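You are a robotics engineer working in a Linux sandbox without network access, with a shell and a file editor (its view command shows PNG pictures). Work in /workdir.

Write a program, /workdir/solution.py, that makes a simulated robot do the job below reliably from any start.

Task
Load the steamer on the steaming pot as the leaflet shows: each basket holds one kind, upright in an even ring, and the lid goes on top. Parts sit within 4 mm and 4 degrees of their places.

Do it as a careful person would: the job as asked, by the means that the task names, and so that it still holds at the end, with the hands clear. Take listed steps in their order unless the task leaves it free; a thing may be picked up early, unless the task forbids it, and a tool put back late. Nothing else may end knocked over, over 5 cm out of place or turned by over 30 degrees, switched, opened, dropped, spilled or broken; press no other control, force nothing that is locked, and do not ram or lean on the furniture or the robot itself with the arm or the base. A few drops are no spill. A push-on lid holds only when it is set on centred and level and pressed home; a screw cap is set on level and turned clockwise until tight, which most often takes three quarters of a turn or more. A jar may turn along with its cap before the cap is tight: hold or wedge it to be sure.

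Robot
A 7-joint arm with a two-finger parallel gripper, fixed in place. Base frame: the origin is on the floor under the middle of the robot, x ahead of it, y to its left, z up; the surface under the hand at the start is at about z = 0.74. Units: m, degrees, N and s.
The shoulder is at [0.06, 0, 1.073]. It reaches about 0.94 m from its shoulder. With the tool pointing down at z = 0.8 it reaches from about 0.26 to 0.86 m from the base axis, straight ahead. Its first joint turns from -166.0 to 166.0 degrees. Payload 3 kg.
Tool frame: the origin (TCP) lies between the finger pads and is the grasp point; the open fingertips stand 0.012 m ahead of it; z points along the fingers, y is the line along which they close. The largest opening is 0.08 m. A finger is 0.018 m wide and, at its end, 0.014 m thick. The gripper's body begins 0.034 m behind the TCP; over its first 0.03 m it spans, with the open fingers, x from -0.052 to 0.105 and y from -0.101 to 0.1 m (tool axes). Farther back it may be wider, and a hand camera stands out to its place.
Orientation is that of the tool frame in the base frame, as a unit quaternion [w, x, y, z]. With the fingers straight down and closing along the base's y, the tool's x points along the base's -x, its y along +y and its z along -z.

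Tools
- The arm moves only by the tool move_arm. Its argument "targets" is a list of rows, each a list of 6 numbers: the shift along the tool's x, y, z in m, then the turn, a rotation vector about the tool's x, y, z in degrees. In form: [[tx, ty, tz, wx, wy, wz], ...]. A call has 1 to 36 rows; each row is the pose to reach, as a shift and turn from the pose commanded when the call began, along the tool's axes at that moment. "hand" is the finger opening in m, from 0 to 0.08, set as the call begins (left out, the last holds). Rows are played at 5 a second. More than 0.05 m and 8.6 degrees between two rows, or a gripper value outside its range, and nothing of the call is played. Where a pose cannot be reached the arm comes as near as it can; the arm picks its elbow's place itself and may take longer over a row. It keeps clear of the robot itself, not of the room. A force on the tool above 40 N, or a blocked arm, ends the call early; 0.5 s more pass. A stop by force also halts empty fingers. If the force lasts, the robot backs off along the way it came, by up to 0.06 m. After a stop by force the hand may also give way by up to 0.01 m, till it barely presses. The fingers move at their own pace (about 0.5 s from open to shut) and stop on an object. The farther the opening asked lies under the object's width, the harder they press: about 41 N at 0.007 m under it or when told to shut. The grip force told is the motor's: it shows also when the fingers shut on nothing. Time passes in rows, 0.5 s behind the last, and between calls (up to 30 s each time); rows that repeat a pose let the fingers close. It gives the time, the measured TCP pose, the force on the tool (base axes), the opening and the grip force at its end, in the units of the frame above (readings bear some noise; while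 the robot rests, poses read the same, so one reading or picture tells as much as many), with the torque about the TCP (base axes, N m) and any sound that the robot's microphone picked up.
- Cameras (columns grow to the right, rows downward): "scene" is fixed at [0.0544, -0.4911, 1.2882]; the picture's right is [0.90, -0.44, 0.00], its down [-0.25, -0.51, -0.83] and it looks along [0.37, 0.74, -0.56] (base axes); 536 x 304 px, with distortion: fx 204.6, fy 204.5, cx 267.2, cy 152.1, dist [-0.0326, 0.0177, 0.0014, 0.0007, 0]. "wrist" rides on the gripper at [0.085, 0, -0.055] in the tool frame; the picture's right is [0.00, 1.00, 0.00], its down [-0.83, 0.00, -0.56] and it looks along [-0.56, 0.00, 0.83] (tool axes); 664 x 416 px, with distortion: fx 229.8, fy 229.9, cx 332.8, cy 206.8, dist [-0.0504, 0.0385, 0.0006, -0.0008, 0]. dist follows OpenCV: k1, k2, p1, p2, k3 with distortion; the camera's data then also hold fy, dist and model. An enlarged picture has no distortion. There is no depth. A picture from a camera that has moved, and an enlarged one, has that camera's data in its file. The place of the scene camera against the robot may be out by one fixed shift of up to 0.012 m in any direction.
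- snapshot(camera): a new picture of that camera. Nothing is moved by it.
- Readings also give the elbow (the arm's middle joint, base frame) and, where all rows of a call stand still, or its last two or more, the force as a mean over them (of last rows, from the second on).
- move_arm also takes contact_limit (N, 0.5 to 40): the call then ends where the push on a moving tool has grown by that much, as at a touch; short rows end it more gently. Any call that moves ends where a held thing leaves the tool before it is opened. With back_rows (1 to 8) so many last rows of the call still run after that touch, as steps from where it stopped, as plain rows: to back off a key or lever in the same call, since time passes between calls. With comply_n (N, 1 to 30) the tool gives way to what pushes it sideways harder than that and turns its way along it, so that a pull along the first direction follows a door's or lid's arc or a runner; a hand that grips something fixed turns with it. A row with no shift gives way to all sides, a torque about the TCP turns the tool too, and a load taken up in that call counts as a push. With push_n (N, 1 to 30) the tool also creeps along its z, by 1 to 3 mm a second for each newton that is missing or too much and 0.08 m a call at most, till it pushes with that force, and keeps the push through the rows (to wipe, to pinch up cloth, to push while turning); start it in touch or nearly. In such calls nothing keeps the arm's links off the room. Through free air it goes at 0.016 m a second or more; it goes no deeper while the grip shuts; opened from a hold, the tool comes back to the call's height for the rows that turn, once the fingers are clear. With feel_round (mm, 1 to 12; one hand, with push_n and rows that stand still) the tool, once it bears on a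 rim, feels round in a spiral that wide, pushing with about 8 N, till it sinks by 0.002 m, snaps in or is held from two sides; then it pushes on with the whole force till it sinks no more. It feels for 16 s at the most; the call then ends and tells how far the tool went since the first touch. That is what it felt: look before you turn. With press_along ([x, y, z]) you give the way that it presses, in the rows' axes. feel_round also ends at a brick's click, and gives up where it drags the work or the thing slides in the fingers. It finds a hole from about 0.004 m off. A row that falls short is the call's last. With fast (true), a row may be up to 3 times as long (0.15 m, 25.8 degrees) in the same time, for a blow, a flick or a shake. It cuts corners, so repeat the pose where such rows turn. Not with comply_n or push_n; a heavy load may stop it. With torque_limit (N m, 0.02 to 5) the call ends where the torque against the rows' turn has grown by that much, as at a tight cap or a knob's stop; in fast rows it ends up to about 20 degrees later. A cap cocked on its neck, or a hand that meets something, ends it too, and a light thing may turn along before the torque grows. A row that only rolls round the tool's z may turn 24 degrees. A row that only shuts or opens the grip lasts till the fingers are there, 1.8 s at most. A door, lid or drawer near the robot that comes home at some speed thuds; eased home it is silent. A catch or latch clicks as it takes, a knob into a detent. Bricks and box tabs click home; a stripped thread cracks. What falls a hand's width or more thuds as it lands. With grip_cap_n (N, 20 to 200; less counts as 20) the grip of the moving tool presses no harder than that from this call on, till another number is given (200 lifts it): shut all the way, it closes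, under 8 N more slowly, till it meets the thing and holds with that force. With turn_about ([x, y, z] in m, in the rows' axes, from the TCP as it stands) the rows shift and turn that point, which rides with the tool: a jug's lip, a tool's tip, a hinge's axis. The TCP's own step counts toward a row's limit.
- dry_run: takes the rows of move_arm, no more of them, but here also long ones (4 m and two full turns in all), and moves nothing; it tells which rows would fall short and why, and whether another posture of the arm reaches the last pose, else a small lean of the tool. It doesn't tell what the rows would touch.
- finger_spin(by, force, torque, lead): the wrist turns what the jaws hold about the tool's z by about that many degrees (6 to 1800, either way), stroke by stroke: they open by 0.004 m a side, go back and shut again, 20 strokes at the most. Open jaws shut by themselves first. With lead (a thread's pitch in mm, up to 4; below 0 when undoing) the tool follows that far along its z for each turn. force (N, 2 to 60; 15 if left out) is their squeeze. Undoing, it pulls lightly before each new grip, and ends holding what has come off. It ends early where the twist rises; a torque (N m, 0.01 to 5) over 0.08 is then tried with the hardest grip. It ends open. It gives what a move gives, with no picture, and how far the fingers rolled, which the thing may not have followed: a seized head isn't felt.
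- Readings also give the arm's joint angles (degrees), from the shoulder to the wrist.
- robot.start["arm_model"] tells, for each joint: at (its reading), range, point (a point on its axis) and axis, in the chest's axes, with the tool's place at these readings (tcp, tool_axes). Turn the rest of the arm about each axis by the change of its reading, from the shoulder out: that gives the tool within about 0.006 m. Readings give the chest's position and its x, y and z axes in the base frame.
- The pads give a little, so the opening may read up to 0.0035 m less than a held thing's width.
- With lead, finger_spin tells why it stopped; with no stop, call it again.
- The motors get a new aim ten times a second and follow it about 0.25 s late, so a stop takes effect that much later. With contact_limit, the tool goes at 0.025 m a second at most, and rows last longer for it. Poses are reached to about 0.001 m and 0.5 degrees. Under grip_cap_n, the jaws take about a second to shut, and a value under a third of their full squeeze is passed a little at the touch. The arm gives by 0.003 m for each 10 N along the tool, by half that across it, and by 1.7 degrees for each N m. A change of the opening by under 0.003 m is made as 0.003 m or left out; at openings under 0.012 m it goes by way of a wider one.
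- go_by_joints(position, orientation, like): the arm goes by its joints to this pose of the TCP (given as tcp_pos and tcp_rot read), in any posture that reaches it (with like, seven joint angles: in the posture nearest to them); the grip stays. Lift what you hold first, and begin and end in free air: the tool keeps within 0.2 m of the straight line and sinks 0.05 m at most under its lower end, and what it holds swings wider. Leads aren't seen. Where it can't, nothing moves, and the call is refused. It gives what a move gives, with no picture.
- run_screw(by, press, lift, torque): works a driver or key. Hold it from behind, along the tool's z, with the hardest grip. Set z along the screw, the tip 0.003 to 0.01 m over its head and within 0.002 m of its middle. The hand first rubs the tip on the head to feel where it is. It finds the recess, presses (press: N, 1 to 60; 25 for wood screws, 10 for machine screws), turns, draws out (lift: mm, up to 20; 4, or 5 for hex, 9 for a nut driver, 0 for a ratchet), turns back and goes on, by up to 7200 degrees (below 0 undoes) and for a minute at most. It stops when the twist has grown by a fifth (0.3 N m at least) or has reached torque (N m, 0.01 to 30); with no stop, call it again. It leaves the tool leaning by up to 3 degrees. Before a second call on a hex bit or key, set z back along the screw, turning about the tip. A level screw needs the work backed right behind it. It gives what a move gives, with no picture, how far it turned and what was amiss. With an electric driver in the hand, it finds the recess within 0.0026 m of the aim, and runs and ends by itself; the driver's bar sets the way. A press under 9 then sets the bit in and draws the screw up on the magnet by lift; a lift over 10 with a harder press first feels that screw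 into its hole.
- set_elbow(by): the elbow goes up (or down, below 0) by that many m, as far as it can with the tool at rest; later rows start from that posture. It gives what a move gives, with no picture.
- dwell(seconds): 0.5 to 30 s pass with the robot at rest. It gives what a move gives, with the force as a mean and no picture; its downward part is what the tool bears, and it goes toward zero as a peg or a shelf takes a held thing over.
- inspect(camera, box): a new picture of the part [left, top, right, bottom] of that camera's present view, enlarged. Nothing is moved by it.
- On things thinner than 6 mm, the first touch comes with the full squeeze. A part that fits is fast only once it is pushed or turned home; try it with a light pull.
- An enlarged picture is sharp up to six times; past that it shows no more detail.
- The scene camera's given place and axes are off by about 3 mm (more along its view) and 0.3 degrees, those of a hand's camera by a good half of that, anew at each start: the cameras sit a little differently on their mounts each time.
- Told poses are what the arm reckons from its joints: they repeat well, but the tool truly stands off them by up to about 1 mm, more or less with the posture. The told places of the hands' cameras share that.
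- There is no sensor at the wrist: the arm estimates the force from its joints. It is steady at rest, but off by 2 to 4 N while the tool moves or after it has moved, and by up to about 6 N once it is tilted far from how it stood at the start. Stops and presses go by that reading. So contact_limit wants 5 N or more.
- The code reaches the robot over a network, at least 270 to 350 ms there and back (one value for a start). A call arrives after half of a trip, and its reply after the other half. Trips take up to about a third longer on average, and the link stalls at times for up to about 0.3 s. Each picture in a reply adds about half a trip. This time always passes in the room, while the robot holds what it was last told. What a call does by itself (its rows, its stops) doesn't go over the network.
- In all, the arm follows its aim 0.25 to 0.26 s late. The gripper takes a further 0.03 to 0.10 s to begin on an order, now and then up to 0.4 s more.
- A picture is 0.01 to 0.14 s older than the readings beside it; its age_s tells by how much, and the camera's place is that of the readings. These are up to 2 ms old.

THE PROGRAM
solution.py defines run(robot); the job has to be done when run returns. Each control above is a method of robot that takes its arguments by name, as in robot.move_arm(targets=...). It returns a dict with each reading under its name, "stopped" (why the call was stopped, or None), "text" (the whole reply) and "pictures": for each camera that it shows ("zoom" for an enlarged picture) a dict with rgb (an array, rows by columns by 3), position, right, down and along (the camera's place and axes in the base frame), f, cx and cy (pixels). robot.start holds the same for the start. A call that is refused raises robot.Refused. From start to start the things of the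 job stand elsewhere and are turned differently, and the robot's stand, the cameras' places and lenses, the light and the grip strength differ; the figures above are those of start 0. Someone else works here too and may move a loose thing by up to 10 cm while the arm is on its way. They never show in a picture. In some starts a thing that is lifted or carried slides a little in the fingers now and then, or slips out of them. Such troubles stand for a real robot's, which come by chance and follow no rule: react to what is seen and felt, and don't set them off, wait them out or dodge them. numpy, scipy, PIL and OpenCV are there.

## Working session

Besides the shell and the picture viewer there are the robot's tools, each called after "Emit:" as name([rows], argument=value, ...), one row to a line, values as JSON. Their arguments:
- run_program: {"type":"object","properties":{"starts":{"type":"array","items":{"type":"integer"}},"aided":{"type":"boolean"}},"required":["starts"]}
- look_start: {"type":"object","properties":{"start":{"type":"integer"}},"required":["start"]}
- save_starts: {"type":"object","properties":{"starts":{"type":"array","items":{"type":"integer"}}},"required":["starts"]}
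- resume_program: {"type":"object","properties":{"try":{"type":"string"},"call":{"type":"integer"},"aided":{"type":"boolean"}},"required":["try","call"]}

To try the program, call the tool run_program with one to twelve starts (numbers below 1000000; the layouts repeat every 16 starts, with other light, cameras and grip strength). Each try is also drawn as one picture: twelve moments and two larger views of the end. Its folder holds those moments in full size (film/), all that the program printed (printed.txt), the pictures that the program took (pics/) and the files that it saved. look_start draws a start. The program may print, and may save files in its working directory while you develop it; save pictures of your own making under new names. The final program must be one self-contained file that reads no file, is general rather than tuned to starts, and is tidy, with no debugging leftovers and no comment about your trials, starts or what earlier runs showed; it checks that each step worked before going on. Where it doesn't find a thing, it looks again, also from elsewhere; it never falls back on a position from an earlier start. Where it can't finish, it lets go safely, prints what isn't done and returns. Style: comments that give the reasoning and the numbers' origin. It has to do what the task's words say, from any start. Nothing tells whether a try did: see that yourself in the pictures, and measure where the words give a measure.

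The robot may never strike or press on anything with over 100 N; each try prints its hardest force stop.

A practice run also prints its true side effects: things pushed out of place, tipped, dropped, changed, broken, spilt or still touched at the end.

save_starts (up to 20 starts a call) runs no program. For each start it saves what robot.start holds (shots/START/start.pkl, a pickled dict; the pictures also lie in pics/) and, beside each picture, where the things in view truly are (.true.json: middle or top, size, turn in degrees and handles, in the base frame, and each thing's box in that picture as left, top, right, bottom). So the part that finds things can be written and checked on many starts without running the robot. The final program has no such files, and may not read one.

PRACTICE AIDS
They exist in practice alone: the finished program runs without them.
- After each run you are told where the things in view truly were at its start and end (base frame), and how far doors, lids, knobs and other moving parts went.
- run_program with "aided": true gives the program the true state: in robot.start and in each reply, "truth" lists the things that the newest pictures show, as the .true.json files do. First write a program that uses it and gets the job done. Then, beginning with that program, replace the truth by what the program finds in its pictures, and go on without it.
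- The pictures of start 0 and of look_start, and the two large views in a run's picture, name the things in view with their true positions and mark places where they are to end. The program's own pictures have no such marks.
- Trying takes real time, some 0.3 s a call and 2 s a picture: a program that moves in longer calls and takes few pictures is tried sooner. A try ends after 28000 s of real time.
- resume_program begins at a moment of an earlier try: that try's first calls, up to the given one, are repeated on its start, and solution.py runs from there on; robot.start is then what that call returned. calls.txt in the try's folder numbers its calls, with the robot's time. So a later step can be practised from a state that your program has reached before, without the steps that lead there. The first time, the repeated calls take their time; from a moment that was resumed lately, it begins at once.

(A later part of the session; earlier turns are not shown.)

```bash
cd /workdir && sed -n 420,840p src/p5_job.py
```

```text
        if agreed < 0.7:
            slid = leeway(3, 1, 14, axes)
            if guess.kind in DUMPLINGS:
                other, better = fit_dumpling(pictures, centred(pictures, guess, slid),
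                                             near(guess, slid / 4, 1))
            else:
                other, better = find_round(pictures, guess, slid, 10)
            if better > agreed + 0.15:
                found, agreed = other, better
        if agreed < CREDIBLE:
            raise Setback(f"the {guess.kind.name} does not show in the hand")
        if found.kind is BASKET:
            found.turn = slat_direction(pictures, found)[0]
        self.held = into_tool(found, pose)
        return found

    # -- gripping ------------------------------------------------------------------------------

    def close_on(self, thing):
        """Shut the jaws on a basket or the lid, but close them on a dumpling by feel."""
        arm, kind = self.arm, thing.kind
        opening = arm.opening
        if kind in DUMPLINGS:
            # Food keeps a dent from 7 N on, and the jaws press with 20 N once they are held back
            # by 1 mm.  So each stroke ends only a little deeper than the last, till the grip just
            # carries.  A poor hold, or a kind that has slipped before, gets up to twice as much.
            doubts = self.slips[kind] + 2 * (not squarely(thing, arm.pose))
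            needed = LIGHT_GRIP * min(1 + doubts / 4, 2)
            width, depth = thing.width(axes_of(arm.pose)[:, 1]), 0.7 * MM
            while depth < 7 * MM:
                arm.hand(width - depth + 4 * MM)        # the jaws make no stroke under 3 mm
                arm.hand(width - depth)
                lacking = needed - arm.feel()
                if lacking < 0:
                    return
                depth += max((lacking + 0.1) / STIFFNESS, 0.4 * MM)
        else:
            arm.hand(0.0)
            arm.settle()
            if arm.squeeze > LIGHT_GRIP:
                return
        arm.hand(opening)
        raise Setback(f"the fingers missed the {kind.name}")

    def take(self, thing, grip, opening):
        """Come in along the fingers, looking again on the way, close on the thing and lift it."""
        arm = self.arm
        arm.hand(opening)
        self.travel(backed(grip, APPROACH))
        self.confirm(thing)
        self.move(grip, step=0.01, contact_limit=10)
        self.confirm(thing)
        self.close_on(thing)
        self.held, self.source = into_tool(thing, arm.pose), arm.pose
        if thing.kind in DUMPLINGS:     # closing centres it between the pads
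            self.held.foot[1] -= self.held.middle[1]
        self.scene.remove(thing)
        self.move(backed(arm.pose, APPROACH), step=0.015)

    def let_go(self, pose, opening):
        """Lower the hand to a pose, open it and leave.  Gives the part as it was left."""
        self.move(backed(pose, 0.012), step=0.01, contact_limit=10)
        # A touch in the last stretch is the part meeting what it is to stand on.
        self.arm.follow([pose], step=0.004, contact_limit=8)
        thing, self.held = out_of_tool(self.held, self.arm.pose), None
        self.arm.hand(opening)
        self.move(backed(self.arm.pose, APPROACH), step=0.015)
        return thing


# ---------------------------------------------------------------------------------------------
# The job
# ---------------------------------------------------------------------------------------------

# With its fingers at the table, the hand can pitch from -25 (camera down) to 45 degrees, and a
# few millimetres higher up to 55.
PITCHES = np.arange(-25, 56, 5.0)
WALL_GRIP = (75.7 * MM, 41 * MM)    # middle of a basket's wall, 15 mm under its rim
KNOB_GRIP = 49 * MM                 # the fingertips stay 3 mm over the lid's dome
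# Of the 4 mm and 4 degrees allowed, 1.5 are kept for the error of measuring.  A tighter limit
# would do harm: gripping a basket anew swivels it, and it drags those under it along.
SEAT_SLACK, TURN_SLACK = 2.5 * MM, 2.5
RING_SLACK = 2.3 * MM               # half of the basket's own error comes on top


def misplacement(piece, places):
    """How far a dumpling is from each place.  A degree of tilt counts as a mm, and heights are
    measured to 3 mm."""
    off = piece.foot - places
    return (np.linalg.norm(off[:, :2], axis=1) + np.maximum(np.abs(off[:, 2]) - 3 * MM, 0)
            + piece.tilt * MM)


def awkwardness(piece):
    """What speaks against letting a dumpling, given in tool axes, go at each of PITCHES.  Within
    its tipping angle it rights itself; beyond that it is best laid on its side."""
    kind = piece.kind
    upward = axes_of(PITCHES[:, None] * [0, 0, 0, 0, 1, 0])[:, 2]
    tilts = np.degrees(np.arccos(np.clip(upward @ piece.axis, -1, 1)))
    return np.abs(PITCHES) / 40 + np.where(tilts < kind.tipping, 7 * (tilts / kind.tipping) ** 2,
                                           15 + np.abs(tilts - kind.lying) / 12)


class Job(Worker):
    """The leaflet's steps."""

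    # -- dumplings -----------------------------------------------------------------------------

    def plan_grip(self, piece, pitches=PITCHES):
        """The best (pose, opening) at which to take a dumpling so that it can be stood upright."""
        options = []
        for yaw, pitch in itertools.product(yaws_at(piece.foot, bearing(piece.axis), 10), pitches):
            pose = make_pose(piece.grip_point, yaw, pitch)
            side = axes_of(pose)[:, 1]
            # Pads that do not meet it square hold it poorly; that serves only to get it clear.
            skew = abs(side @ piece.axis)
            cost = self.turning(yaw) + 4 * skew + 10 * (skew >= SQUARE) + abs(pitch) / 40
            if piece.tilt < UPRIGHT:
                cost += abs(pitch) / 12 + 1.5 * (abs(pitch) > 10)
            else:
                cost += awkwardness(into_tool(piece, pose)).min()
            # The pads reach 12 mm past the TCP; the waist best lies about halfway there.
            options += [(cost + 0.4 * i + 0.8 * j, backed(pose, back), piece.width(side) + spare)
                        for i, back in enumerate(mm(5, 7, 9)) for j, spare in enumerate(mm(14, 6))]
        return self.cheapest(options, lambda pose, opening: self.tightness(
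            pose, hand_points(opening), piece, least=0.0 if piece in self.scene.loaded else 3 * MM))

    def plan_tight_grip(self, piece):
        """A (pose, opening) that draws out a dumpling which is hemmed in or barely in reach.  The
        hand may lean any way, take it with the corners of the pads (9 mm to the side, 12 mm ahead),
        and open so wide that one finger sweeps it in from beside the middle."""
        def grip(choice):
            pose, hold = make_pose(piece.grip_point, *choice[:3]), choice[3:] * MM
            axes = axes_of(pose)
            opening = round(piece.width(axes[:, 1]) + 2 * abs(hold[1]) + 6 * MM, 3)
            return shifted(pose, -axes @ hold), opening

        def drawback(choice):
            """In mm of room: 6 are enough, and a poorer hold is worth a fraction of one."""
            pose, opening = grip(choice)
            room = min(self.room(way_in(pose), hand_points(opening), piece), 6 * MM,
                       WRIST_REACH[1] + 3 * MM - stretch(pose), 0.083 - opening)
            if room < 0 or not self.arm_fits(pose):
                room = min(room, 0) - 10 * MM
            return (np.linalg.norm((choice[3:] - [0, 0, 6]) * [0.2, 0.04, 0.2])
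                    + 4 * abs(axes_of(pose)[:, 1] @ piece.axis) - room / MM)

        options = []
        yaws = azimuth(piece.foot) + np.linspace(*YAW_RANGE, 5)
        for sector in zip(yaws, yaws[1:]):
            bounds = [sector, (-35, 60), (-20, 20), (-11, 11), (-20, 20), (3, 15)]
            best = differential_evolution(drawback, bounds, maxiter=50, popsize=8, seed=0,
                                          polish=False)
            options.append((best.fun, *grip(best.x)))
        return self.cheapest(options, lambda pose, opening: self.tightness(
            pose, hand_points(opening), piece, least=1.5 * MM))

    def take_dumpling(self, piece):
        pictures = self.measure(piece)
        if piece in self.scene.loose:
            self.scene.note_neighbours(piece, pictures)
        plan = self.plan_grip(piece) or self.plan_tight_grip(piece)
        if not plan:
            raise self.unavailable(piece, "leaves the hand no room")
        self.take(piece, *plan)

    def release_pose(self, spot, yaw, pitch, drop):
        """The pose that holds the dumpling's middle over a spot, its lowest point that far up."""
        piece = out_of_tool(self.held, make_pose(np.zeros(3), yaw, pitch))
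        return make_pose(spot + drop * UP - [*piece.middle[:2], piece.lowest], yaw, pitch)

    def set_aside(self):
        """Put the held dumpling on a free spot, as nearly upright as the hand can turn it."""
        opening = self.arm.opening + 16 * MM
        points, costs, options = hand_points(opening), awkwardness(self.held), []
        best_pitches = np.argsort(costs)[:7]
        for spot, against in self.scene.free_spots(self.arm.pose[:3]):
            for yaw, k in itertools.product(yaws_at(spot, azimuth(spot), 30), best_pitches):
                pose = self.release_pose(spot, yaw, PITCHES[k], 0.0)
                options += [(costs[k] + against + self.turning(yaw) + drop / (4 * MM),
                             shifted(pose, drop * UP), spot) for drop in mm(1.5, 4, 7, 10)]

        def trouble(pose, spot):
            piece, cost = out_of_tool(self.held, pose), self.tightness(pose, points)
            if piece.tilt < piece.kind.tipping or cost == np.inf:
                return cost
            # To stand it up from there, the hand will have to lean right over toward its top.
            return cost + min([10] + [
                self.tightness(make_pose(spot + 0.02 * UP, yaw, pitch), points)
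                for turn, pitch in ((180, -25), (0, 45))
                for yaw in yaws_at(spot, bearing(piece.axis) + turn)])

        plan = self.cheapest(options, trouble)
        if not plan:
            raise Setback(f"there is no free spot for a {self.held.kind.name}")
        self.travel(backed(plan[0], APPROACH))
        piece = self.let_go(plan[0], opening)
        self.scene.loose.append(piece)
        return piece

    def set_in_basket(self, place):
        """Stand the held dumpling on its place, with the fingers along the ring."""
        kind = self.held.kind
        opening = 2 * kind.radius + 4 * MM
        pitch = min(PITCHES, key=lambda pitch: out_of_tool(self.held, make_pose(UP, 0, pitch)).tilt)
        outward = bearing(place - self.scene.stack[-1].foot)
        options = [(self.turning(yaw), self.release_pose(place, yaw, pitch, 1 * MM))
                   for yaw in yaws_at(place, outward, 10)]
        points = hand_points(opening)
        plan = self.cheapest(options, partial(self.tightness, points=points, least=0.0,
                                              plenty=6 * MM))
        if not plan:
            return False
        self.travel(backed(plan[0], APPROACH))
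        self.confirm(self.scene.stack[-1])
        if self.look_at_held().tilt > UPRIGHT:
            return False
        pose = self.release_pose(place, *plan[0][3:5], 1 * MM)
        self.scene.loaded.append(self.let_go(pose, opening))
        return True

    def bring(self, piece, place):
        """Bring a dumpling to its place; one that cannot be gripped from above, upright, is first
        stood on a free spot and gripped anew."""
        for _ in range(5):
            self.take_dumpling(piece)
            if squarely(piece, self.source) and self.set_in_basket(place):
                return
            piece = self.set_aside()
        raise Setback(f"a {piece.kind.name} will not stand up")

    def candidates(self, kind, count=None):
        """The likeliest loose parts of a kind, no more of them than there can be."""
        return self.likeliest(thing for thing in self.scene.loose if thing.kind is kind)[:count]

    def supply(self, kind):
        """The dumplings of a kind on the table, then any that fell into a spare basket."""
        yield from self.candidates(kind)
        for basket in self.candidates(BASKET, len(LAYERS) + 1 - len(self.scene.stack)):
            fallen = dumplings_in(basket, kind, self.measure(basket))
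            self.scene.loose += fallen
            yield from fallen

    def fetch(self, kind, place):
        """Bring the first dumpling of a kind that the hand can get at to a place."""
        for piece in self.supply(kind):
            with contextlib.suppress(Unavailable):
                return self.bring(piece, place)
        raise Setback(f"no {kind.name} is to be had")

    def clear_round_pot(self):
        """Move away the dumplings that the hand could not get at beside the growing steamer."""
        scene, built = self.scene, self.scene.stack
        pot = built[0]
        for baskets, (kind, count) in list(enumerate(LAYERS, 1))[len(built) - 1:]:
            for piece in self.candidates(kind, count):
                scene.stack = [pot] + [Thing(BASKET, pot.at(POT.height + i * BASKET.height), UP)
                                       for i in range(baskets)]
                hemmed = apart(piece.foot, pot.foot) < 0.15 or (
                    apart(piece.foot, pot.foot) < 0.32 and not self.plan_grip(piece, [0.0]))
                scene.stack = built
                if hemmed:
                    self.take_dumpling(piece)
                    self.set_aside()

    def look_into_basket(self, kind, count):
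        """Measure the top basket's dumplings; gives its places, and how far each is from each."""
        scene, pot, basket = self.scene, self.scene.stack[0], self.scene.stack[-1]
        pictures = self.measure(basket)
        # Laid halfway between the basket's pose and the pot's, the ring is true to both.  They
        # differ by no more than the foot ring's play of 2 mm, unless the pot has been nudged.
        middle = basket.at(BASKET_FLOOR) + np.clip((pot.foot - basket.foot) / 2, -MM, MM) * (1 - UP)
        places = middle + RING_RADIUS * heading(
            (basket.turn + pot.turn) / 2 + (np.arange(count) + 0.5) * 360 / count)
        scene.loaded = dumplings_in(basket, kind, pictures)
        doubtful = [piece for piece in scene.loaded if self.fit_lying(pictures, piece) < 0.5
                    or misplacement(piece, places).min() > RING_SLACK]
        for piece in doubtful:
            if self.fit_lying(self.two_views(piece), piece) <= CREDIBLE:
                scene.remove(piece)
        errors = [misplacement(piece, places) for piece in scene.loaded]
        return places, np.reshape(errors, (-1, count))

    def fill(self, kind, count):
        """Load the top basket, looking after each dumpling whether all stand on their places."""
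        scene, corrections = self.scene, 0
        for _ in range(count + 6):
            places, errors = self.look_into_basket(kind, count)
            pairs = sorted(zip(*linear_sum_assignment(errors)), key=lambda pair: -errors[pair])
            # A ring that keeps needing help is given a little more slack.
            if pairs and errors[pairs[0]] > RING_SLACK * (1 if corrections < 2 else 1.3):
                corrections += 1
                self.bring(scene.loaded[pairs[0][0]], places[pairs[0][1]])
            elif len(pairs) == count:
                return
            else:
                self.fetch(kind, places[min(set(range(count)) - {place for _, place in pairs})])
        raise Setback(f"the ring of {kind.name}s is not even")

    # -- baskets and lid -----------------------------------------------------------------------

    def seat(self, kind):
        """Where the next part belongs: on the pot's axis, as far as the part under it lets it."""
        pot, top = self.scene.stack[0], self.scene.stack[-1]
        foot = top.at(top.kind.height - FOOT_DEPTH)
        foot[:2] += np.clip(pot.foot[:2] - foot[:2], -0.8 * MM, 0.8 * MM)
        return Thing(kind, foot, UP, pot.turn)

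    def seating_pose(self, part, pose, seat, turn):
        """The pose of the tool after the motion that turns the part by that much about the
        vertical, levels it and puts it on its seat."""
        rotation = (Rotation.from_rotvec(turn * UP, degrees=True)
                    * Rotation.from_rotvec(np.cross(part.axis, UP))).as_matrix()
        return pose_from(seat.foot + rotation @ (pose[:3] - part.foot), rotation @ axes_of(pose),
                         pose[3] + turn)

    def move_onto(self, part, seat):
        """Carry a basket by its wall, or the lid by its knob, and set it on its seat."""
        basket = part.kind is BASKET
        opening = 0.03 if basket else 0.05
        points, options = hand_points(opening), []
        lean = Rotation.from_rotvec(np.cross(UP, part.axis)).as_matrix()
        # A basket's slats suit at every half turn; the lid has no turn of its own.
        turn, period = (seat.turn - part.turn, 180) if basket else (0.0, 30)
        for yaw, side in itertools.product(yaws_at(part.foot, 0, 10), (-1, 1) if basket else (0,)):
            axes = lean @ axes_of(make_pose(UP, yaw))
            grip = pose_from(part.at(WALL_GRIP[1] if basket else KNOB_GRIP)
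                             + side * WALL_GRIP[0] * axes[:, 1], axes, yaw)
            for end in yaws_at(seat.foot, yaw + turn, period):
                options.append((self.turning(yaw) + abs(end - yaw) / 200, grip,
                                self.seating_pose(part, grip, seat, end - yaw)))
        plan = self.cheapest(options, lambda *poses: sum(
            self.tightness(pose, points, part, plenty=0.025) for pose in poses))
        if not plan:
            raise Setback(f"the hand has no room at the {part.kind.name}")
        self.take(part, plan[0], opening)
        hover = backed(plan[1], HOVER)
        # With the part held 2 cm aside, the camera sees past it to the rim that it is to sit on.
        self.travel(shifted(hover, -0.02 * axes_of(hover)[:, 0]))
        self.confirm(self.scene.stack[-1])
        self.move(hover)
        part = self.look_at_held()
        turn = wrap(seat.turn - part.turn, 180) if basket else 0.0
        pose = self.seating_pose(part, self.arm.pose, seat, turn)
        self.move(shifted(pose, 0.02 * UP))
        part = self.let_go(pose, opening)
        self.scene.loose.append(part)
        return part

    def add_to_stack(self, kind):
        """Set the next basket or the lid on the steamer, again if need be, till it sits true."""
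        scene = self.scene
        seat = self.seat(kind)
        left = len(LAYERS) + 1 - len(scene.stack) if kind is BASKET else 1
        spare = self.candidates(kind, left)
        # If one is missing from the table, it was left on the steamer when something went wrong.
        if len(spare) < left:
            spare = [self.seek(seat.moved(FOOT_DEPTH / 2 * UP), leeway(70, 70, 6), 5)]
            scene.loose += spare
        else:
            self.clear_round_pot()
        part = min(spare, key=lambda thing: apart(thing.foot, seat.foot))
        for _ in range(5):
            pictures = self.measure(part)
            if kind is BASKET:
                part.turn = slat_direction(pictures, part)[0]
            skew = wrap(part.turn - seat.turn, 180) if kind is BASKET else 0.0
            if (apart(part.foot, seat.foot) < SEAT_SLACK and abs(skew) < TURN_SLACK
                    and abs(part.foot[2] - seat.foot[2]) < 2.5 * MM and part.tilt < LEVEL):
                part.turn = seat.turn + skew
                scene.remove(part)
                scene.stack.append(part)
                scene.loaded = []
                return
            part = self.move_onto(part, seat)
        raise Setback(f"the {kind.name} will not sit true")

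    # -- the whole -----------------------------------------------------------------------------

    def free_hand(self):
        """Draw back, and put down whatever the hand still holds."""
        arm = self.arm
        arm.follow([within_reach(backed(arm.pose, HOVER))], step=0.015)
        if self.held and self.held.kind in DUMPLINGS:
            self.set_aside()
        elif self.held:
            self.travel(backed(self.source, APPROACH))
            self.let_go(self.source, arm.opening + 0.025)

    def steps(self):
        for number, (kind, count) in enumerate(LAYERS, 1):
            yield f"basket {number}", partial(self.add_to_stack, BASKET)
            yield f"the ring of {count} {kind.name}s", partial(self.fill, kind, count)
        yield "the lid", partial(self.add_to_stack, LID)


def run(robot):
    job = Job(robot)
    steps = list(job.steps())
    setbacks, surveyed = 0, False
    while steps and setbacks < 16:
        try:
            if not surveyed:
                if setbacks:
                    job.free_hand()
                job.survey()
                surveyed = True
            steps[0][1]()
            steps.pop(0)
        except (Setback, robot.Refused) as why:
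            print(f"At {steps[0][0]}: {why}; looking again.")
            setbacks, surveyed = setbacks + 1, False
    if steps:
        with contextlib.suppress(Setback, robot.Refused):
            job.free_hand()
        print("Not done: " + ", ".join(name for name, _ in steps) + ".")
    else:
        print("The steamer is loaded.")
```

```bash
cd /workdir && cat runs/039_start86/printed.txt | head -60; cat work/ed.py; cat work/dev.py; cat work/x9.py; cat work/mk.sh
```

```text
At the ring of 4 white buns: the arm stopped: stopped in row 6: the force on the tool changed by as much as was asked; the commanded pose now lies on the row's line, as far along as the tool got; looking again.
At the ring of 5 yellow dumplings: it found no way there; nothing moved; looking again.
At the ring of 5 yellow dumplings: it found no way there; nothing moved; looking again.
At the ring of 5 yellow dumplings: it found no way there; nothing moved; looking again.
At the ring of 5 yellow dumplings: it found no way there; nothing moved; looking again.
At the ring of 5 yellow dumplings: it found no way there; nothing moved; looking again.
At the ring of 5 yellow dumplings: it found no way there; nothing moved; looking again.
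At the ring of 5 yellow dumplings: it found no way there; nothing moved; looking again.
At the ring of 5 yellow dumplings: it found no way there; nothing moved; looking again.
At the ring of 5 yellow dumplings: it found no way there; nothing moved; looking again.
At the ring of 5 yellow dumplings: it found no way there; nothing moved; looking again.
At the ring of 5 yellow dumplings: it found no way there; nothing moved; looking again.
At the ring of 5 yellow dumplings: it found no way there; nothing moved; looking again.
At the ring of 5 yellow dumplings: it found no way there; nothing moved; looking again.
At the ring of 5 yellow dumplings: it found no way there; nothing moved; looking again.
At the ring of 5 yellow dumplings: it found no way there; nothing moved; looking again.
Not done: the ring of 5 yellow dumplings, the lid.
def sub(path,old,new,count=1):
    path='/workdir/src/'+path if not path.startswith('work') else '/workdir/'+path
    s=open(path).read()
    assert s.count(old)>=1,('missing',old[:70])
    assert count!=1 or s.count(old)==1,('many',old[:70])
    open(path,'w').write(s.replace(old,new))
def between(path,start,end,new):
    path='/workdir/src/'+path
    s=open(path).read(); i=s.index(start); j=s.index(end,i) if end else len(s)
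    open(path,'w').write(s[:i]+new+s[j:])
H,A,S,C,J='p1_head.py','p2_arm.py','p3_see.py','p4_scene.py','p5_job.py'


# ---- development log ----
import time as _time, pickle as _pickle, traceback as _tb
_log=open('dev.txt','w',buffering=1); _T0=_time.time(); _state={}
np.set_printoptions(precision=1,suppress=True,linewidth=200)
def _say(*a): print('%6.1f'%_state['arm'].reading['time'] if 'arm' in _state else '', 'c%d p%d'%(_state.get('calls',0),_state.get('pics',0)),*a,file=_log)
def _t(t): return '%s %s tilt %.1f turn %.1f'%(t.kind.name[:6],t.foot*1e3,t.tilt,t.turn)
def _p(p): return str(np.r_[p[:3]*1e3,p[3:]])
def _truth(t):
    T=[x for x in _state.get('truth') or [] if x['name'].split()[-1]==t.kind.name.split()[-1] and (t.kind not in DUMPLINGS or t.kind.name.split()[0] in x['name'])]
    if not T: return ''
    c=t.at(t.kind.height/2); x=min(T,key=lambda x:np.linalg.norm(c-x['centre']))
    return ' | err %s true tilt %s yaw %s'%((c-x['centre'])*1e3,x['tilt'],x['yaw']) if np.linalg.norm(c-x['centre'])<.05 else ''
def _wrap(cls,name,after):
    f=getattr(cls,name) if cls else globals()[name]
    def g(*a,**k):
        r=f(*a,**k); after(r,*a,**k); return r
    if cls: setattr(cls,name,g)
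    else: globals()[name]=g
_wrap(Worker,'measure',lambda r,s,t,**k:_say('measure',_t(t),'ag %.2f'%_state['ag'],_truth(t)))
_wrap(Worker,'fit_lying',lambda r,s,p,t:r<.55 and _say(' fit_lying ag %.2f'%r,_t(t)))
_wrap(Scene,'note_neighbours',lambda r,s,p,P:[_say(' NEIGHBOUR',_t(t),_truth(t)) for t in s.loose if t.score==0 and apart(t.foot,p.foot)<.09])
_wrap(Worker,'confirm',lambda r,s,t:_say(' confirm',t.kind.name[:6]+('+held' if s.held else ''),'ag %.2f'%_state['ag']))
_wrap(None,'agreement',lambda r,*a:_state.update(ag=r))
_wrap(Worker,'look_at_held',lambda r,s:_say(' held: mid',s.held.middle*1e3,'axis',s.held.axis*57.3,_t(r),'ag %.2f'%_state['ag'],'F',s.arm.reading['grip_force'],_truth(r)))
_wrap(Worker,'take',lambda r,s,t,g,o:_say(' took',_p(g),'open %.0f gap %.1f F %.1f'%(o*1e3,s.arm.opening*1e3,s.arm.reading['grip_force']),'Fs',_state.pop('Fs',''),'mid',s.held.middle*1e3,'J',s.arm.reading['joint angles']))
_wrap(Arm,'feel',lambda r,s:_state.update(Fs=_state.get('Fs','')+'%.1f/%.2f '%(s.opening*1e3,r)))
_wrap(Worker,'let_go',lambda r,s,p,o:_say(' let go',_p(p),_t(r),_truth(r)))
_wrap(Worker,'survey',lambda r,s:_say('SURVEY h %.1f mount'%(s.scene.height*1e3),s.camera.mount*1e3,_t(s.scene.stack[0]),_truth(s.scene.stack[0]),'\n   '+' '.join('%s(%.0f,%.0f)%.2f'%(t.kind.name[0],*t.foot[:2]*1e3,t.score) for t in s.scene.loose),(s.scene.clutter.gaps==0).sum()))
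def _ring(r,s,kind,n):
    b=s.scene.stack[-1]; n=dict(LAYERS)[kind]; P=b.at(BASKET_FLOOR)+RING_RADIUS*heading(b.turn+(np.arange(n)+.5)*360/n)
    _say('RING',' '.join('%s t%.0f'%((t.foot-min(P,key=lambda p:apart(p,t.foot)))*1e3,t.tilt) for t in s.scene.loaded))
_wrap(Job,'look_into_basket',_ring)
_wrap(Job,'add_to_stack',lambda r,s,k:_say('STACKED',(s.scene.stack[-1].foot-s.scene.stack[0].foot)*1e3,'turn %.1f'%(s.scene.stack[-1].turn-s.scene.stack[0].turn)))
def _tail(t): return repr('|'.join(l for l in t.split('\n')[8:] if not l.startswith(('joints allow','chest','elbow','joint angles')))[:300])
def _fol(r,s,poses,**k):
    if r: _say('STOP',r,'goal',_p(poses[-1]),'at',_p(s.pose),s.reading['joint angles'],s.reading['force'],_tail(s.reading['text']))
_wrap(Arm,'follow',_fol)
def _sb(r,s,*a):
    _say('SETBACK',*a,'ag %.2f'%_state.get('ag',0)); _state['sb']=_state.get('sb',0)+(type(s) is Setback)
    if _state['sb']>_state.get('maxsb',8): raise RuntimeError('too many setbacks')
_wrap(Setback,'__init__',_sb)
_wrap(Arm,'__init__',lambda r,s,robot:_state.update(arm=s))
class _Robot:
    def __init__(s,r): s.r=r; s.start=r.start; s.Refused=r.Refused
    def __getattr__(s,n):
        def g(**k):
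            if _state.get('calls',0)>2600: raise RuntimeError('too many calls')
            r=getattr(s.r,n)(**k); _state['calls']=_state.get('calls',0)+1; _state['pics']=_state.get('pics',0)+(n in('snapshot','inspect'))
            if r.get('stopped') and not ('left the tool' in r['stopped'] and 1<r['grip_force']<4): _say('stopped',r['stopped'][:60],'F',r['grip_force'],'gap',r['finger_gap'])
            if r.get('truth'): _state['truth']=r['truth']
            if 'sound' in r['text'].lower() or 'heard' in r['text'].lower(): _say('SOUND',repr(r['text'][-200:]))
            return r
        return g
_run=run
def run(robot):
    try: _run(_Robot(robot))
    except Exception: _say(_tb.format_exc()); print(_tb.format_exc()[-600:])
    print('real %.0f'%(_time.time()-_T0))
def _true_ring(r,s,kind,n):
    T=_state.get('truth') or []; pot=[x for x in T if 'pot' in x['name']]
    b=s.scene.stack[-1]; p=s.scene.stack[0]; c=np.array(pot[0]['centre']) if pot else p.foot; turn=p.turn+wrap(pot[0]['yaw']-p.turn,180) if pot else p.turn
    P=c+RING_RADIUS*heading(turn+(np.arange(n)+.5)*360/n)
    D=[x for x in T if kind.name.split()[0] in x['name'] and apart(x['centre'],c)<.07]
    _say('TRUERING',kind.name[0],len(D),'pot' if pot else 'own',' '.join('%.1f/t%d'%(1e3*min(apart(q,x['centre']) for q in P),x['tilt']) for x in D))
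_wrap(Job,'fill',_true_ring)

def run(robot):
    rb=_Robot(robot); rb.start=dict(robot.start,pictures=robot.snapshot(camera="wrist")["pictures"]); job=Job(rb); arm=job.arm
    _say('pose',_p(arm.pose),'J',arm.reading['joint angles'],'model J',arm.joints_for(arm.pose),'range',arm.model['range'].tolist(),'elbow',arm.reading['elbow'])
    _pickle.dump(rb.start,open('st.pkl','wb'))
    r=robot.set_elbow(by=0.1); arm.note(r); _say('elbow up',arm.reading['joint angles'],_p(arm.pose),repr(r['text'][:200]))
    g=arm.pose.copy(); g[2]+=.05; g[4]=0
    _say('level',arm.follow([g]),arm.reading['joint angles'],_p(arm.pose))
    g=arm.pose.copy(); g[2]+=.05; g[4]=22
    _say('pitch',arm.follow([g]),arm.reading['joint angles'],_p(arm.pose))
    for yaw in (0,60,-60):
        try: arm.swing(overhead(0,.5,yaw)); _say('swung',yaw,arm.reading['joint angles']); break
        except robot.Refused as e: _say('refused',yaw,e)
cd /workdir; if [ "$1" = final ]; then cat src/p*.py > solution.py; else cat src/p*.py work/dev.py > solution.py; fi; python3 -m py_compile solution.py && wc -l solution.py; rm -rf __pycache__
```

```bash
cd /workdir && ls runs | grep -E "start59|start86" ; for d in runs/*_start59; do echo $d; cat $d/printed.txt | cut -c1-200 | head -5; grep -n -E "STOP|SETBACK" $d/dev.txt 2>/dev/null | cut -c1-330 | head -6; done; cat work/x8.py; sed -n 660,672p runs/039_start86/calls.txt | cut -c1-250; cat runs/040_start86/dev.txt | cut -c1-400
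```

```text
025_start59
033_start59
034_start59
035_start59
039_start86
040_start86
runs/025_start59
At the ring of 5 yellow dumplings: no yellow dumpling is to be had; looking again.
At the ring of 5 yellow dumplings: the arm stopped: it fell short; looking again.
At the ring of 5 yellow dumplings: the arm stopped: it fell short; looking again.
At the ring of 5 yellow dumplings: the arm stopped: it fell short; looking again.
At the ring of 5 yellow dumplings: the arm stopped: it fell short; looking again.
137: 808.5 c456 p138 SETBACK the yellow dumpling is not where it was ag 0.00
176:1007.9 c567 p174 SETBACK the yellow dumpling is not where it was ag 0.00
177:1007.9 c567 p174 SETBACK no yellow dumpling is to be had ag 0.00
187:1156.4 c629 p195 STOP it fell short goal [391.6 148.6 826.9 -40.8   0.    0. ] at [393.3 107.3 823.9  27.5  -0.8  -0.3] [62.1, 30.4, -55.2, 137.9, -130.4, -32.9, 119.2] [0.3, -1.4, 0.0] 'out of reach, approached as far as the arm can: row 4 (row 4: joint 6, 7 at its end (1 is at the shoulder); short by 0.006 m and 7.0 degree
188:1156.4 c629 p195 SETBACK the arm stopped: it fell short ag 0.76
189:1157.4 c630 p195 STOP it fell short goal [392.9 107.3 853.9  27.5  -0.8  -0.3] at [392.3 106.7 830.4  27.8  -1.2  -0.1] [63.0, 29.0, -56.4, 138.5, -131.3, -32.9, 119.4] [-0.2, -1.2, -0.7] 'out of reach, approached as far as the arm can: row 1 (row 1: joint 6, 7 at its end (1 is at the shoulder); short by 0.009 m and 1.0 degr
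runs/033_start59
dict_keys(['stopped', 'text', 'time', 'tcp_pos', 'tcp_rot', 'force', 'wrist_torque', 'finger_gap', 'grip_force', 'joint angles', 'elbow', 'out of reach, approached as far as the arm can', "joints allo
Traceback (most recent call last):
runs/034_start59
before [ 0.393  0.107  0.824 27.546 -0.752 -0.302] [62.1, 30.4, -55.2, 137.9, -130.4, -32.9, 119.2] True
after [ 4.36000e-01 -4.70000e-02  1.12000e+00  1.72834e+02  2.19320e+01
 -2.21000e-01] [-8.3, -45.1, 1.1, 158.3, 1.5, 44.8, -181.2] 8.699999999999818 None
runs/035_start59
At basket 3: the basket slipped out of the fingers; looking again.
At the lid: the lid slipped out of the fingers; looking again.
The steamer is loaded.
real 1149
121: 921.8 c559 p123 STOP stopped in row 6: the held thing left the tool; the commanded pose is now the measured one goal [509.6 282.4 959.1 229.6   0.    0. ] at [282.6 639.6 958.9 165.4   0.1  -0.5] [46.3, 31.8, 29.1, 95.1, -17.7, 57.3, -84.1] [-0.6, -0.2, -1.4] 'heard: thud|stopped in row 6: the held thing left the tool; the 
122: 923.0 c560 p123 SETBACK the basket slipped out of the fingers ag 0.97
187:1360.1 c814 p191 STOP stopped in row 5: the held thing left the tool; the commanded pose is now the measured one goal [111.9 578.4 854.  130.1  -0.2   0.1] at [112.  578.7 853.6 130.1  -0.3  -0. ] [64.7, 25.7, 20.0, 120.5, -14.3, 35.8, -35.5] [0.7, -1.2, -1.4] 'stopped in row 5: the held thing left the tool; the commanded po
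188:1361.3 c815 p191 SETBACK the lid slipped out of the fingers ag 0.91

def run(robot):
    rb=_Robot(robot); rb.start=dict(robot.start,pictures=robot.snapshot(camera="wrist")["pictures"]); job=Job(rb); sc=job.scene; arm=job.arm; last={}
    job.camera.mount=np.array([-3.1,.5,-.4,-2.,-1.,-1.5])*1e-3; job.camera.cast=np.float32([0,.06,-.04])
    def report(tag):
        T={}
        for x in _state.get('truth') or []:
            if ('basket' in x['name'] or 'pot' in x['name'] or 'lid' in x['name']) and apart(x['centre'],(.351,.384))<.03:
                T[x['name'][-3:]+'%d'%round((x['centre'][2]-.77)/.048)]='(%.1f %.1f %.1f y%s t%s)'%(x['centre'][0]*1e3-351,x['centre'][1]*1e3-384,x['centre'][2]*1e3,x['yaw'],x['tilt'])
        ch={k:v for k,v in T.items() if last.get(k)!=v}; last.update(T)
        if ch: _say('   TRUE',tag,' '.join(k+v for k,v in sorted(ch.items())),'F',arm.reading['force'])
    _n=Arm.note
    def note(s,r,y=None): _n(s,r,y); report('z%.0f gap%.0f'%(s.pose[2]*1e3,s.opening*1e3))
    Arm.note=note
    pot=Thing(POT,np.array([.3512,.3838,.7395]),UP,-47.9)
    sc.stack=[pot,Thing(BASKET,np.array([.351,.3834,.7915]),UP,-47.6),Thing(BASKET,np.array([.3513,.383,.8396]),UP,-47.8)]
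    sc.leaflet=Leaflet(np.array([.49,.575,.74]),46); sc.slate=Slab(np.array([.55,.22,.74]),-48,np.array([.11,.11,.01]))
    sc.clutter=Clutter(np.array([.75]),np.ones((350,550,1)))
    part=Thing(BASKET,np.array([.353,.3825,.8875]),UP,-47.7); sc.loose=[part]; seat=job.seat(BASKET)
    try:
        for i in range(8):
            P=job.measure(part); part.turn=slat_direction(P,part)[0]
            _say('=== attempt',i,(part.foot-pot.foot)*1e3,'skew %.1f'%wrap(part.turn-pot.turn,180))
            part=job.move_onto(part,seat)
    except Exception: _say(_tb.format_exc())
660 1169.6 s dwell
661 1171.2 s move_arm
662 1173.1 s move_arm
663 1174.5 s dwell
664 1175.9 s dwell
665 1177.2 s dwell
666 1178.7 s dwell
667 1180.5 s move_arm
668 1182.7 s move_arm
669 1185.0 s move_arm
670 1187.3 s move_arm
671 1189.6 s move_arm
672 1192.0 s move_arm
1180.5 c0 p0 pose [559.9  23.5 817.8   2.1 -25.    0. ] J [19.0, 24.5, -5.8, 129.6, 120.7, -3.1, -109.1] model J [  3.3  21.8  -0.2 149.5   1.3 -16.3  -0.3] range [[-164.0, 164.0], [-99.0, 99.0], [-164.0, 164.0], [6.0, 174.0], [-164.0, 164.0], [-33.0, 179.0], [-209.0, 119.0]] elbow [0.2571, 0.0589, 1.326]
1182.2 c0 p0 elbow up [19.2, 24.6, -6.0, 129.5, 120.9, -3.1, -109.2] [560.   23.3 817.7   2.  -25.    0. ] 'time: 1182.2\ntcp_pos: [0.56, 0.0233, 0.8177]\ntcp_rot: [0.216, -0.017, 0.976, 0.004]\nforce: [-0.2, -0.7, -0.8]\nwrist_torque: [-0.24, -0.18, 0.03]\nfinger_gap: 0.0296\ngrip_force: 2.5\njoint angles: [19.2,'
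1184.9 c1 p0 level None [68.6, 28.7, -63.2, 135.0, 42.6, 39.1, -28.7] [559.7  23.5 867.1   1.9  -0.2  -0.1]
1186.7 c2 p0 pitch None [62.0, 33.9, -64.7, 117.2, 28.8, 74.3, -21.1] [559.6  22.6 917.7   2.   22.4  -0.1]
1189.6 c3 p0 swung 0 [2.0, 4.2, -2.0, 103.3, 0.0, 94.5, 0.0]
```

```bash
cd /workdir && cat src/p4_scene.py
```

```text
# ---------------------------------------------------------------------------------------------
# The table and what stands on it
# ---------------------------------------------------------------------------------------------

# Maps of the table have cells of 4 mm and cover all that the arm can reach in front and beside it.
CELL = 4 * MM
MAP_CORNER = np.array([-0.3, -1.1, 0.0])
MAP = MAP_CORNER + CELL * np.dstack([*np.mgrid[:350, :550], np.zeros((350, 550))])
MAP_REACH = np.linalg.norm((MAP - SHOULDER)[..., :2], axis=-1)
NEARBY = CELL * np.dstack([*np.mgrid[-22:23, -22:23], np.zeros((45, 45))])      # a small map

# Exposures are evened out so that the table has this log brightness.  The slate is that much
# darker, and a white bun as much brighter.
TABLE_SHADE, SLATE_SHADE = 4.85, 0.45

TABLE_EDGE = 0.03           # the table's blue side makes its outline up to this much too wide
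FAR = 0.08                  # things farther off than this are of no concern to the hand

# The leaflet on its stand, measured in pictures.
LEAFLET_WIDTH, LEAFLET_TOP, LEAFLET_LEAN = 0.43, 0.27, 29.0


def on_map(image, points):
    """A map's values under the points."""
    cells = (points[..., :2] - MAP_CORNER[:2]) / CELL
    return np.nan_to_num(look_up(image.astype(np.float32), cells[..., ::-1]))


def disc(radius, hole=-1.0):
    reach = int(radius / CELL)
    distance = CELL * np.hypot(*np.mgrid[-reach:reach + 1, -reach:reach + 1])
    return ((distance <= radius) & (distance > hole)).astype(np.float32)


def inside(mask, margin):
    return cv2.erode(mask, disc(margin).astype(np.uint8)) > 0


def mean_over(image, kernel):
    return cv2.filter2D(image.astype(np.float32), -1, kernel / kernel.sum())


def peaks(score, least, spacing):
    """The cells where a map is best within that spacing, with their scores, the best first."""
    score, found = score.copy(), []
    while score.max() > least:
        cell = np.unravel_index(score.argmax(), score.shape)
        found.append((cell, score[cell]))
        cv2.circle(score, (int(cell[1]), int(cell[0])), int(spacing / CELL), 0, -1)
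    return found


def largest_patch(mask):
    """The cells of a mask's largest connected patch, once specks and threads are taken off."""
    mask = cv2.morphologyEx(mask.astype(np.uint8), cv2.MORPH_OPEN, np.ones((3, 3)))
    count, labels, sizes, _ = cv2.connectedComponentsWithStats(mask)
    if count < 2:
        raise Setback("the table or the slate is not in the pictures")
    return np.argwhere(labels == 1 + sizes[1:, cv2.CC_STAT_AREA].argmax())


def table_pixels(picture):
    """The table is the largest blue thing in view."""
    colours = picture.colours[np.isfinite(picture.colours[..., 0])]
    blueness = colours[:, 2] - colours[:, 1]
    return colours[blueness > max(0.2, 0.65 * np.percentile(blueness, 95))]


def taken_nearest(pictures, point, count):
    return sorted(pictures, key=lambda picture: apart(picture.origin, point))[:count]


def dumpling_likeness(kind, seen):
    """Seen from above, half of an open dumpling is filling, so its wrapper counts for more."""
    return kind.colour.likeness(seen) * (1.6 if kind is YELLOW else 1)


def likeness_on_table(kind, seen):
    """The slate and the floor have a white bun's hue, but the bun is brighter than the table."""
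    bright = np.nan_to_num(np.clip((seen[..., 0] - TABLE_SHADE) / 0.25, 0, 1))
    return dumpling_likeness(kind, seen) * (bright if kind is WHITE else 1)


def dumplings_in(basket, kind, pictures):
    """Roughly where dumplings of that kind lie in a basket.  Each one found is left out of the
    pictures before the next is looked for."""
    within = np.linalg.norm(NEARBY, axis=-1) < BASKET_INNER - 0.5 * kind.radius
    plane, found = basket.at(BASKET_FLOOR + 0.02) + NEARBY, []
    for _ in range(dict(LAYERS)[kind]):
        like = np.mean([dumpling_likeness(kind, view.sample(plane)) for view in pictures], axis=0)
        for cell, _ in peaks(within * mean_over(like, disc(kind.radius)), 0.4, 1.0):
            guess = Thing(kind, basket.at(BASKET_FLOOR) + NEARBY[cell], UP)
            found.append(centred(pictures, guess, leeway(16, 16, 2)))
            pictures = [picture.without([found[-1].hull(2 * MM)]) for picture in pictures]
    return found


@dataclass
class Slab:
    """An upright box: its middle, its bearing and its half sizes."""
    middle: np.ndarray
    turn: float
    half: np.ndarray

    def excess(self, points):
        return np.abs((points - self.middle) @ self.axes.T) - self.half

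    @property
    def axes(self):
        return np.array([heading(self.turn), heading(self.turn + 90), UP])

    def distance(self, points):
        return beyond(*np.moveaxis(self.excess(points), -1, 0))

    def hull(self, margin=0.0):
        signs = np.array(list(itertools.product((-1, 1), repeat=3)))
        return self.middle + signs * (self.half + margin) @ self.axes


@dataclass
class Leaflet:
    """The middle of the leaflet's lower edge, and the bearing in which a reader faces it."""
    foot: np.ndarray
    facing: float

    def distance(self, points):
        axes = np.array([heading(self.facing - 90), heading(self.facing), UP])
        right, back, up = np.moveaxis((points - self.foot) @ axes.T, -1, 0)
        lean = np.radians(LEAFLET_LEAN)
        return beyond(up * np.sin(lean) - back * np.cos(lean), np.abs(right) - LEAFLET_WIDTH / 2,
                      np.maximum(up - LEAFLET_TOP, back - 0.25))

    def hull(self, margin=0.0):
        right, back = heading(self.facing - 90), heading(self.facing)
        top = LEAFLET_TOP * (UP + np.tan(np.radians(LEAFLET_LEAN)) * back)
        corners = (-margin * back, top + margin * UP, top * [1, 1, 0])
        return np.array([self.foot + side * (LEAFLET_WIDTH / 2 + margin) * right + corner
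                         for side in (-1, 1) for corner in corners])


@dataclass
class Clutter:
    """Things of unknown shape: at each height, a map of the level distance to the nearest."""
    heights: np.ndarray
    gaps: np.ndarray

    def distance(self, points):
        cells = np.rint((points - MAP_CORNER)[..., :2] / CELL).astype(int)
        rows, columns = np.moveaxis(cells.clip(0, np.subtract(MAP.shape[:2], 1)), -1, 0)
        over = np.maximum(points[..., 2:] - self.heights, 0)
        return np.sqrt((self.gaps[rows, columns] ** 2 + over ** 2).min(axis=-1)) - 5 * MM


class Survey:
    """Finds things in a sweep of pictures from above, by laying each picture onto level maps."""

    def __init__(self, pictures, height):
        self.height = height
        self.pictures = [picture for picture in pictures if len(table_pixels(picture)) > 8000]
        if not self.pictures:
            raise Setback("the table is not in the pictures")
        for picture in self.pictures:
            picture.colours[..., 0] += TABLE_SHADE - np.median(table_pixels(picture)[:, 0])
        views = self.views(0.0)
        self.open_table = np.max([TABLE.likeness(seen) for seen, _ in views], axis=0)
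        outline = cv2.convexHull(largest_patch(self.open_table > 0.5)[:, ::-1].astype(np.int32))
        self.table = cv2.fillConvexPoly(np.zeros(MAP.shape[:2], np.uint8), outline, 1)

    def views(self, above):
        """Each picture's colours on a level plane, and a weight that favours steep views."""
        plane = MAP + (self.height + above) * UP
        views = []
        for picture in self.pictures:
            seen = picture.sample(plane)
            steep = unit(picture.origin - plane)[..., 2] ** 4
            views.append((seen, np.where(np.isfinite(seen[..., 0]), steep, 0)))
        return views

    @staticmethod
    def slate_in(seen):
        dark = np.clip((TABLE_SHADE + 0.05 - seen[..., 0]) / 0.15, 0, 1)
        return SLATE.likeness(seen) * np.nan_to_num(dark)

    def slate(self):
        views = self.views(SLATE_THICKNESS)
        share = (sum(self.slate_in(seen) * weight for seen, weight in views)
                 / (sum(weight for _, weight in views) + 0.01))
        cells = largest_patch(cv2.erode(self.table, np.ones((5, 5))) * share > 0.5)
        middle, size, turn = cv2.minAreaRect(cells.astype(np.float32))
        return Slab(MAP_CORNER + np.r_[np.multiply(middle, CELL), self.height], turn,
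                    np.r_[np.multiply(size, CELL) / 2, SLATE_THICKNESS])

    def spots(self, above, likeness, radius, least):
        """Places where a disc has some colour, with the table or the slate and no more of that
        colour round it."""
        ring = disc(radius + 22 * MM, radius + 8 * MM)
        total, weights = 0.0, 0.03
        for seen, weight in self.views(above):
            slate = self.slate_in(seen)
            like = likeness(seen) * (1 - slate)
            ground = (mean_over(TABLE.likeness(seen) + slate, ring)
                      / np.maximum(mean_over(weight > 0, ring), 0.5))
            alone = np.clip(ground / 0.55, 0, 1) * np.clip(1.3 - 2.5 * mean_over(like, ring), 0, 1)
            weight = cv2.erode(weight, disc(0.7 * radius).astype(np.uint8))
            total = total + weight * np.minimum(mean_over(like, disc(radius)), 1) * alone
            weights = weights + weight
        in_reach = cv2.erode(self.table, np.ones((5, 5))) * (MAP_REACH < 0.88 + radius)
        score = in_reach * total / weights
        return [(MAP[cell] + self.height * UP, value)
                for cell, value in peaks(score, least, min(2.4 * radius, radius + 60 * MM))]

    def dumplings(self, kind, slate):
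        spots = self.spots(0.02, partial(likeness_on_table, kind), kind.radius, 0.2)
        return [Thing(kind, foot + SLATE_THICKNESS * UP * (slate.distance(foot) <= 0), UP,
                      score=score) for foot, score in spots]

    def bamboo(self):
        """The baskets and the lid; only a basket shows slats."""
        things = []
        for foot, score in self.spots(0.035, BAMBOO.likeness, BASKET.radius, 0.5):
            stripes = max(slat_direction([picture], Thing(BASKET, foot, UP))[1]
                          for picture in taken_nearest(self.pictures, foot, 5))
            things.append(Thing(BASKET if stripes > 0.05 else LID, foot, UP, score=score))
        return things

    def pot(self, bamboo):
        """The steel disc of the pot's size that stands with the baskets, if there is one."""
        for foot, _ in self.spots(0.045, STEEL.likeness, POT.radius, 0.4):
            if any(0.15 < apart(foot, thing.foot) < 0.4 for thing in bamboo):
                return Thing(POT, foot, UP)
        return None

    def leaflet(self, pot):
        """The leaflet stands behind the pot; the table shows before its foot and past its ends."""
        half = LEAFLET_WIDTH / 2
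        marks = [(side, sign * depth, -sign) for side in np.linspace(-0.9, 0.9, 10) * half
                 for depth in mm(3, 10, 25) for sign in (-1, 1)]
        marks += [(side * (half + sign * depth), 0.008, 2 * sign) for side in (-1, 1)
                  for depth in mm(4, 12, 30) for sign in (-1, 1)]
        right, back, sign = np.array(marks).T

        def feet(trials):
            facing, behind, aside = trials[:, 0], trials[:, 1:2], trials[:, 2:]
            return pot.foot + behind * heading(facing) + aside * heading(facing - 90)

        def score(trials):
            points = (feet(trials)[:, None] + back[:, None] * heading(trials[:, :1])
                      + right[:, None] * heading(trials[:, :1] - 90))
            return on_map(self.open_table, points) @ sign

        best = search(score, [azimuth(pot.foot), 0.22, 0.0], [50, 0.12, 0.2], count=6000)
        return Leaflet(feet(best[None])[0], best[0])

    def clutter(self, known):
        """Whatever else stands on the table: a column reaches as high as no picture shows the
        table, or a known thing, through it."""
        hulls = [thing.hull(15 * MM) for thing in known]
        clear = [np.float32(cv2.erode(np.uint8(TABLE.likeness(picture.colours) > 0.3), None)
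                            | picture.covered_by(hulls)) for picture in self.pictures]
        filled, gaps = inside(self.table, TABLE_EDGE + 0.015), []
        heights = self.height + np.arange(1, 21) * 8 * MM
        for height in heights:
            for picture, mask in zip(self.pictures, clear):
                if filled.any():
                    through = look_up(mask, picture.project(MAP[filled] + height * UP)) > 0.5
                    filled[filled] = ~through
            gaps.append(cv2.distanceTransform(np.uint8(~filled), cv2.DIST_L2, 5).clip(0, 1 / CELL))
        return Clutter(heights, CELL * np.dstack(gaps))


class Scene:
    """What is known to stand on the table, and how much room it leaves."""

    def __init__(self):
        self.height = TABLE_HEIGHT
        self.table = self.slate = self.leaflet = self.clutter = None
        self.stack = []         # the pot and what has been set on it for good
        self.loaded = []        # the dumplings in the top basket
        self.loose = []

    def remove(self, thing):
        self.loose = [other for other in self.loose if other is not thing]
        self.loaded = [other for other in self.loaded if other is not thing]

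    def still_loose(self, kind):
        """How many dumplings of that kind have yet to go into a basket."""
        later = DUMPLINGS.index(kind) + 2 - len(self.stack)
        return 0 if later < 0 else dict(LAYERS)[kind] - (0 if later else len(self.loaded))

    def shift_steamer(self, shift, turn=0.0):
        for thing in self.stack + self.loaded:
            thing.foot, thing.turn = thing.foot + shift * [1, 1, 0], thing.turn + turn

    def handles(self):
        pot = self.stack[0]
        return Slab(pot.at(HANDLE_HEIGHT), pot.turn, mm(26, 107, 8))

    def room(self, points, without=None):
        """How far each point lies from all but the ground and the one thing left out."""
        middle = points.reshape(-1, 3).mean(axis=0)
        reach = np.linalg.norm(points - middle, axis=-1).max() + FAR
        things = [thing for thing in self.stack + self.loaded + self.loose if thing is not without
                  and np.linalg.norm(thing.middle - middle) < reach + 1.2 * thing.kind.radius]
        things += [self.clutter, self.leaflet, self.handles()]
        return np.min([thing.distance(points) for thing in things], axis=0).clip(max=FAR)

    def above_ground(self, points):
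        """Height over the table or the slate, whose edges are known to about 3 mm."""
        on_slate = self.slate.excess(points)[..., :2].max(axis=-1) < 3 * MM
        return points[..., 2] - self.height - SLATE_THICKNESS * on_slate

    def ground_under(self, middle):
        """The least and the greatest height of a dumpling's lowest point.  With its middle past
        the slate's edge, it tips till it touches the table."""
        for thing in self.loose + self.stack[-1:]:
            if thing.kind is BASKET and apart(middle, thing.foot) < BASKET_INNER:
                return thing.foot[2] + BASKET_FLOOR + np.zeros(2)
        past = self.slate.excess(middle)[:2].max()
        return self.height + SLATE_THICKNESS * (past < mm(-7, 7))

    def singled_out(self, pictures, piece):
        """The pictures without what stands before a dumpling, and without others of its kind."""
        others = [thing for thing in self.stack + self.loaded + self.loose
                  if thing.kind is not piece.kind
                  or np.linalg.norm(thing.middle - piece.middle) > piece.kind.radius]
        hulls = [(thing, hull) for thing in others for hull in thing.convex_pieces()
                 if apart(thing.foot, piece.foot) < 0.2]

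        def before(hull, eye):
            return (hull[:, 2].max() > piece.middle[2]
                    and (hull.mean(axis=0) - piece.middle)[:2] @ (eye - piece.middle)[:2] > 0)

        return [picture.without([hull for thing, hull in hulls
                                 if thing.kind is piece.kind or before(hull, picture.origin)], 2)
                for picture in pictures]

    def note_neighbours(self, piece, pictures):
        """Add the unknown dumplings that close pictures show within the fingers' reach of a piece:
        someone may have put one there since the survey."""
        things = [self.leaflet, self.handles(), *self.stack, *self.loose]
        known = [thing.hull(6 * MM) for thing in things if thing.distance(piece.middle) < 0.1]
        within = ((np.linalg.norm(NEARBY, axis=-1) < 0.07)
                  * on_map(inside(self.table, TABLE_EDGE), piece.middle + NEARBY))
        views = []
        for picture in pictures:
            seen = picture.without(known).sample(piece.middle + NEARBY)
            shade = picture.colours[..., 0] + SLATE_SHADE * (SLATE.likeness(picture.colours) > 0.5)
            views.append(seen + [TABLE_SHADE - np.nanmedian(shade), 0, 0])
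        for kind in DUMPLINGS:
            like = np.max([likeness_on_table(kind, seen) for seen in views], axis=0)
            filled = within * mean_over(like, disc(kind.radius))
            self.loose += [Thing(kind, np.r_[piece.middle[:2], piece.lowest] + NEARBY[cell], UP,
                                 score=0) for cell, _ in peaks(filled, 0.4, 0.04)]

    def share_seen(self, eye, thing):
        """How much of a dumpling's outline no other thing hides from an eye."""
        facing = replace(thing, foot=thing.middle, axis=unit(eye - thing.middle))
        outline = facing.circle(0.8 * thing.kind.radius, 0, 10)[0][:, None]
        rays = outline + unit(eye - outline) * np.arange(0.005, 0.1, 0.004)[:, None]
        return (self.room(rays, without=thing) > 0).all(axis=1).mean()

    def free_spots(self, start):
        """Level places in easy reach where a dumpling has room all round, with what speaks against
        each: little room, and a long way from the start."""
        points = MAP + self.height * UP
        fit = (inside(self.table, 0.07) & (MAP_REACH > 0.38) & (MAP_REACH < 0.7)
               & (np.abs(self.slate.excess(points)[..., :2].max(axis=-1)) > 0.035)
               & (np.linalg.norm(points - self.stack[0].foot, axis=-1) > 0.21))
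        points[..., 2] -= self.above_ground(points)
        room = np.zeros(fit.shape)
        room[fit] = self.room(points[fit] + 0.015 * UP)
        merit = (room > 0.04) * (10 + room / 0.02 - np.linalg.norm(points - start, axis=-1) / 0.15)
        return [(points[cell], merit.max() - value) for cell, value in peaks(merit, 0.0, 0.04)[:20]]
```

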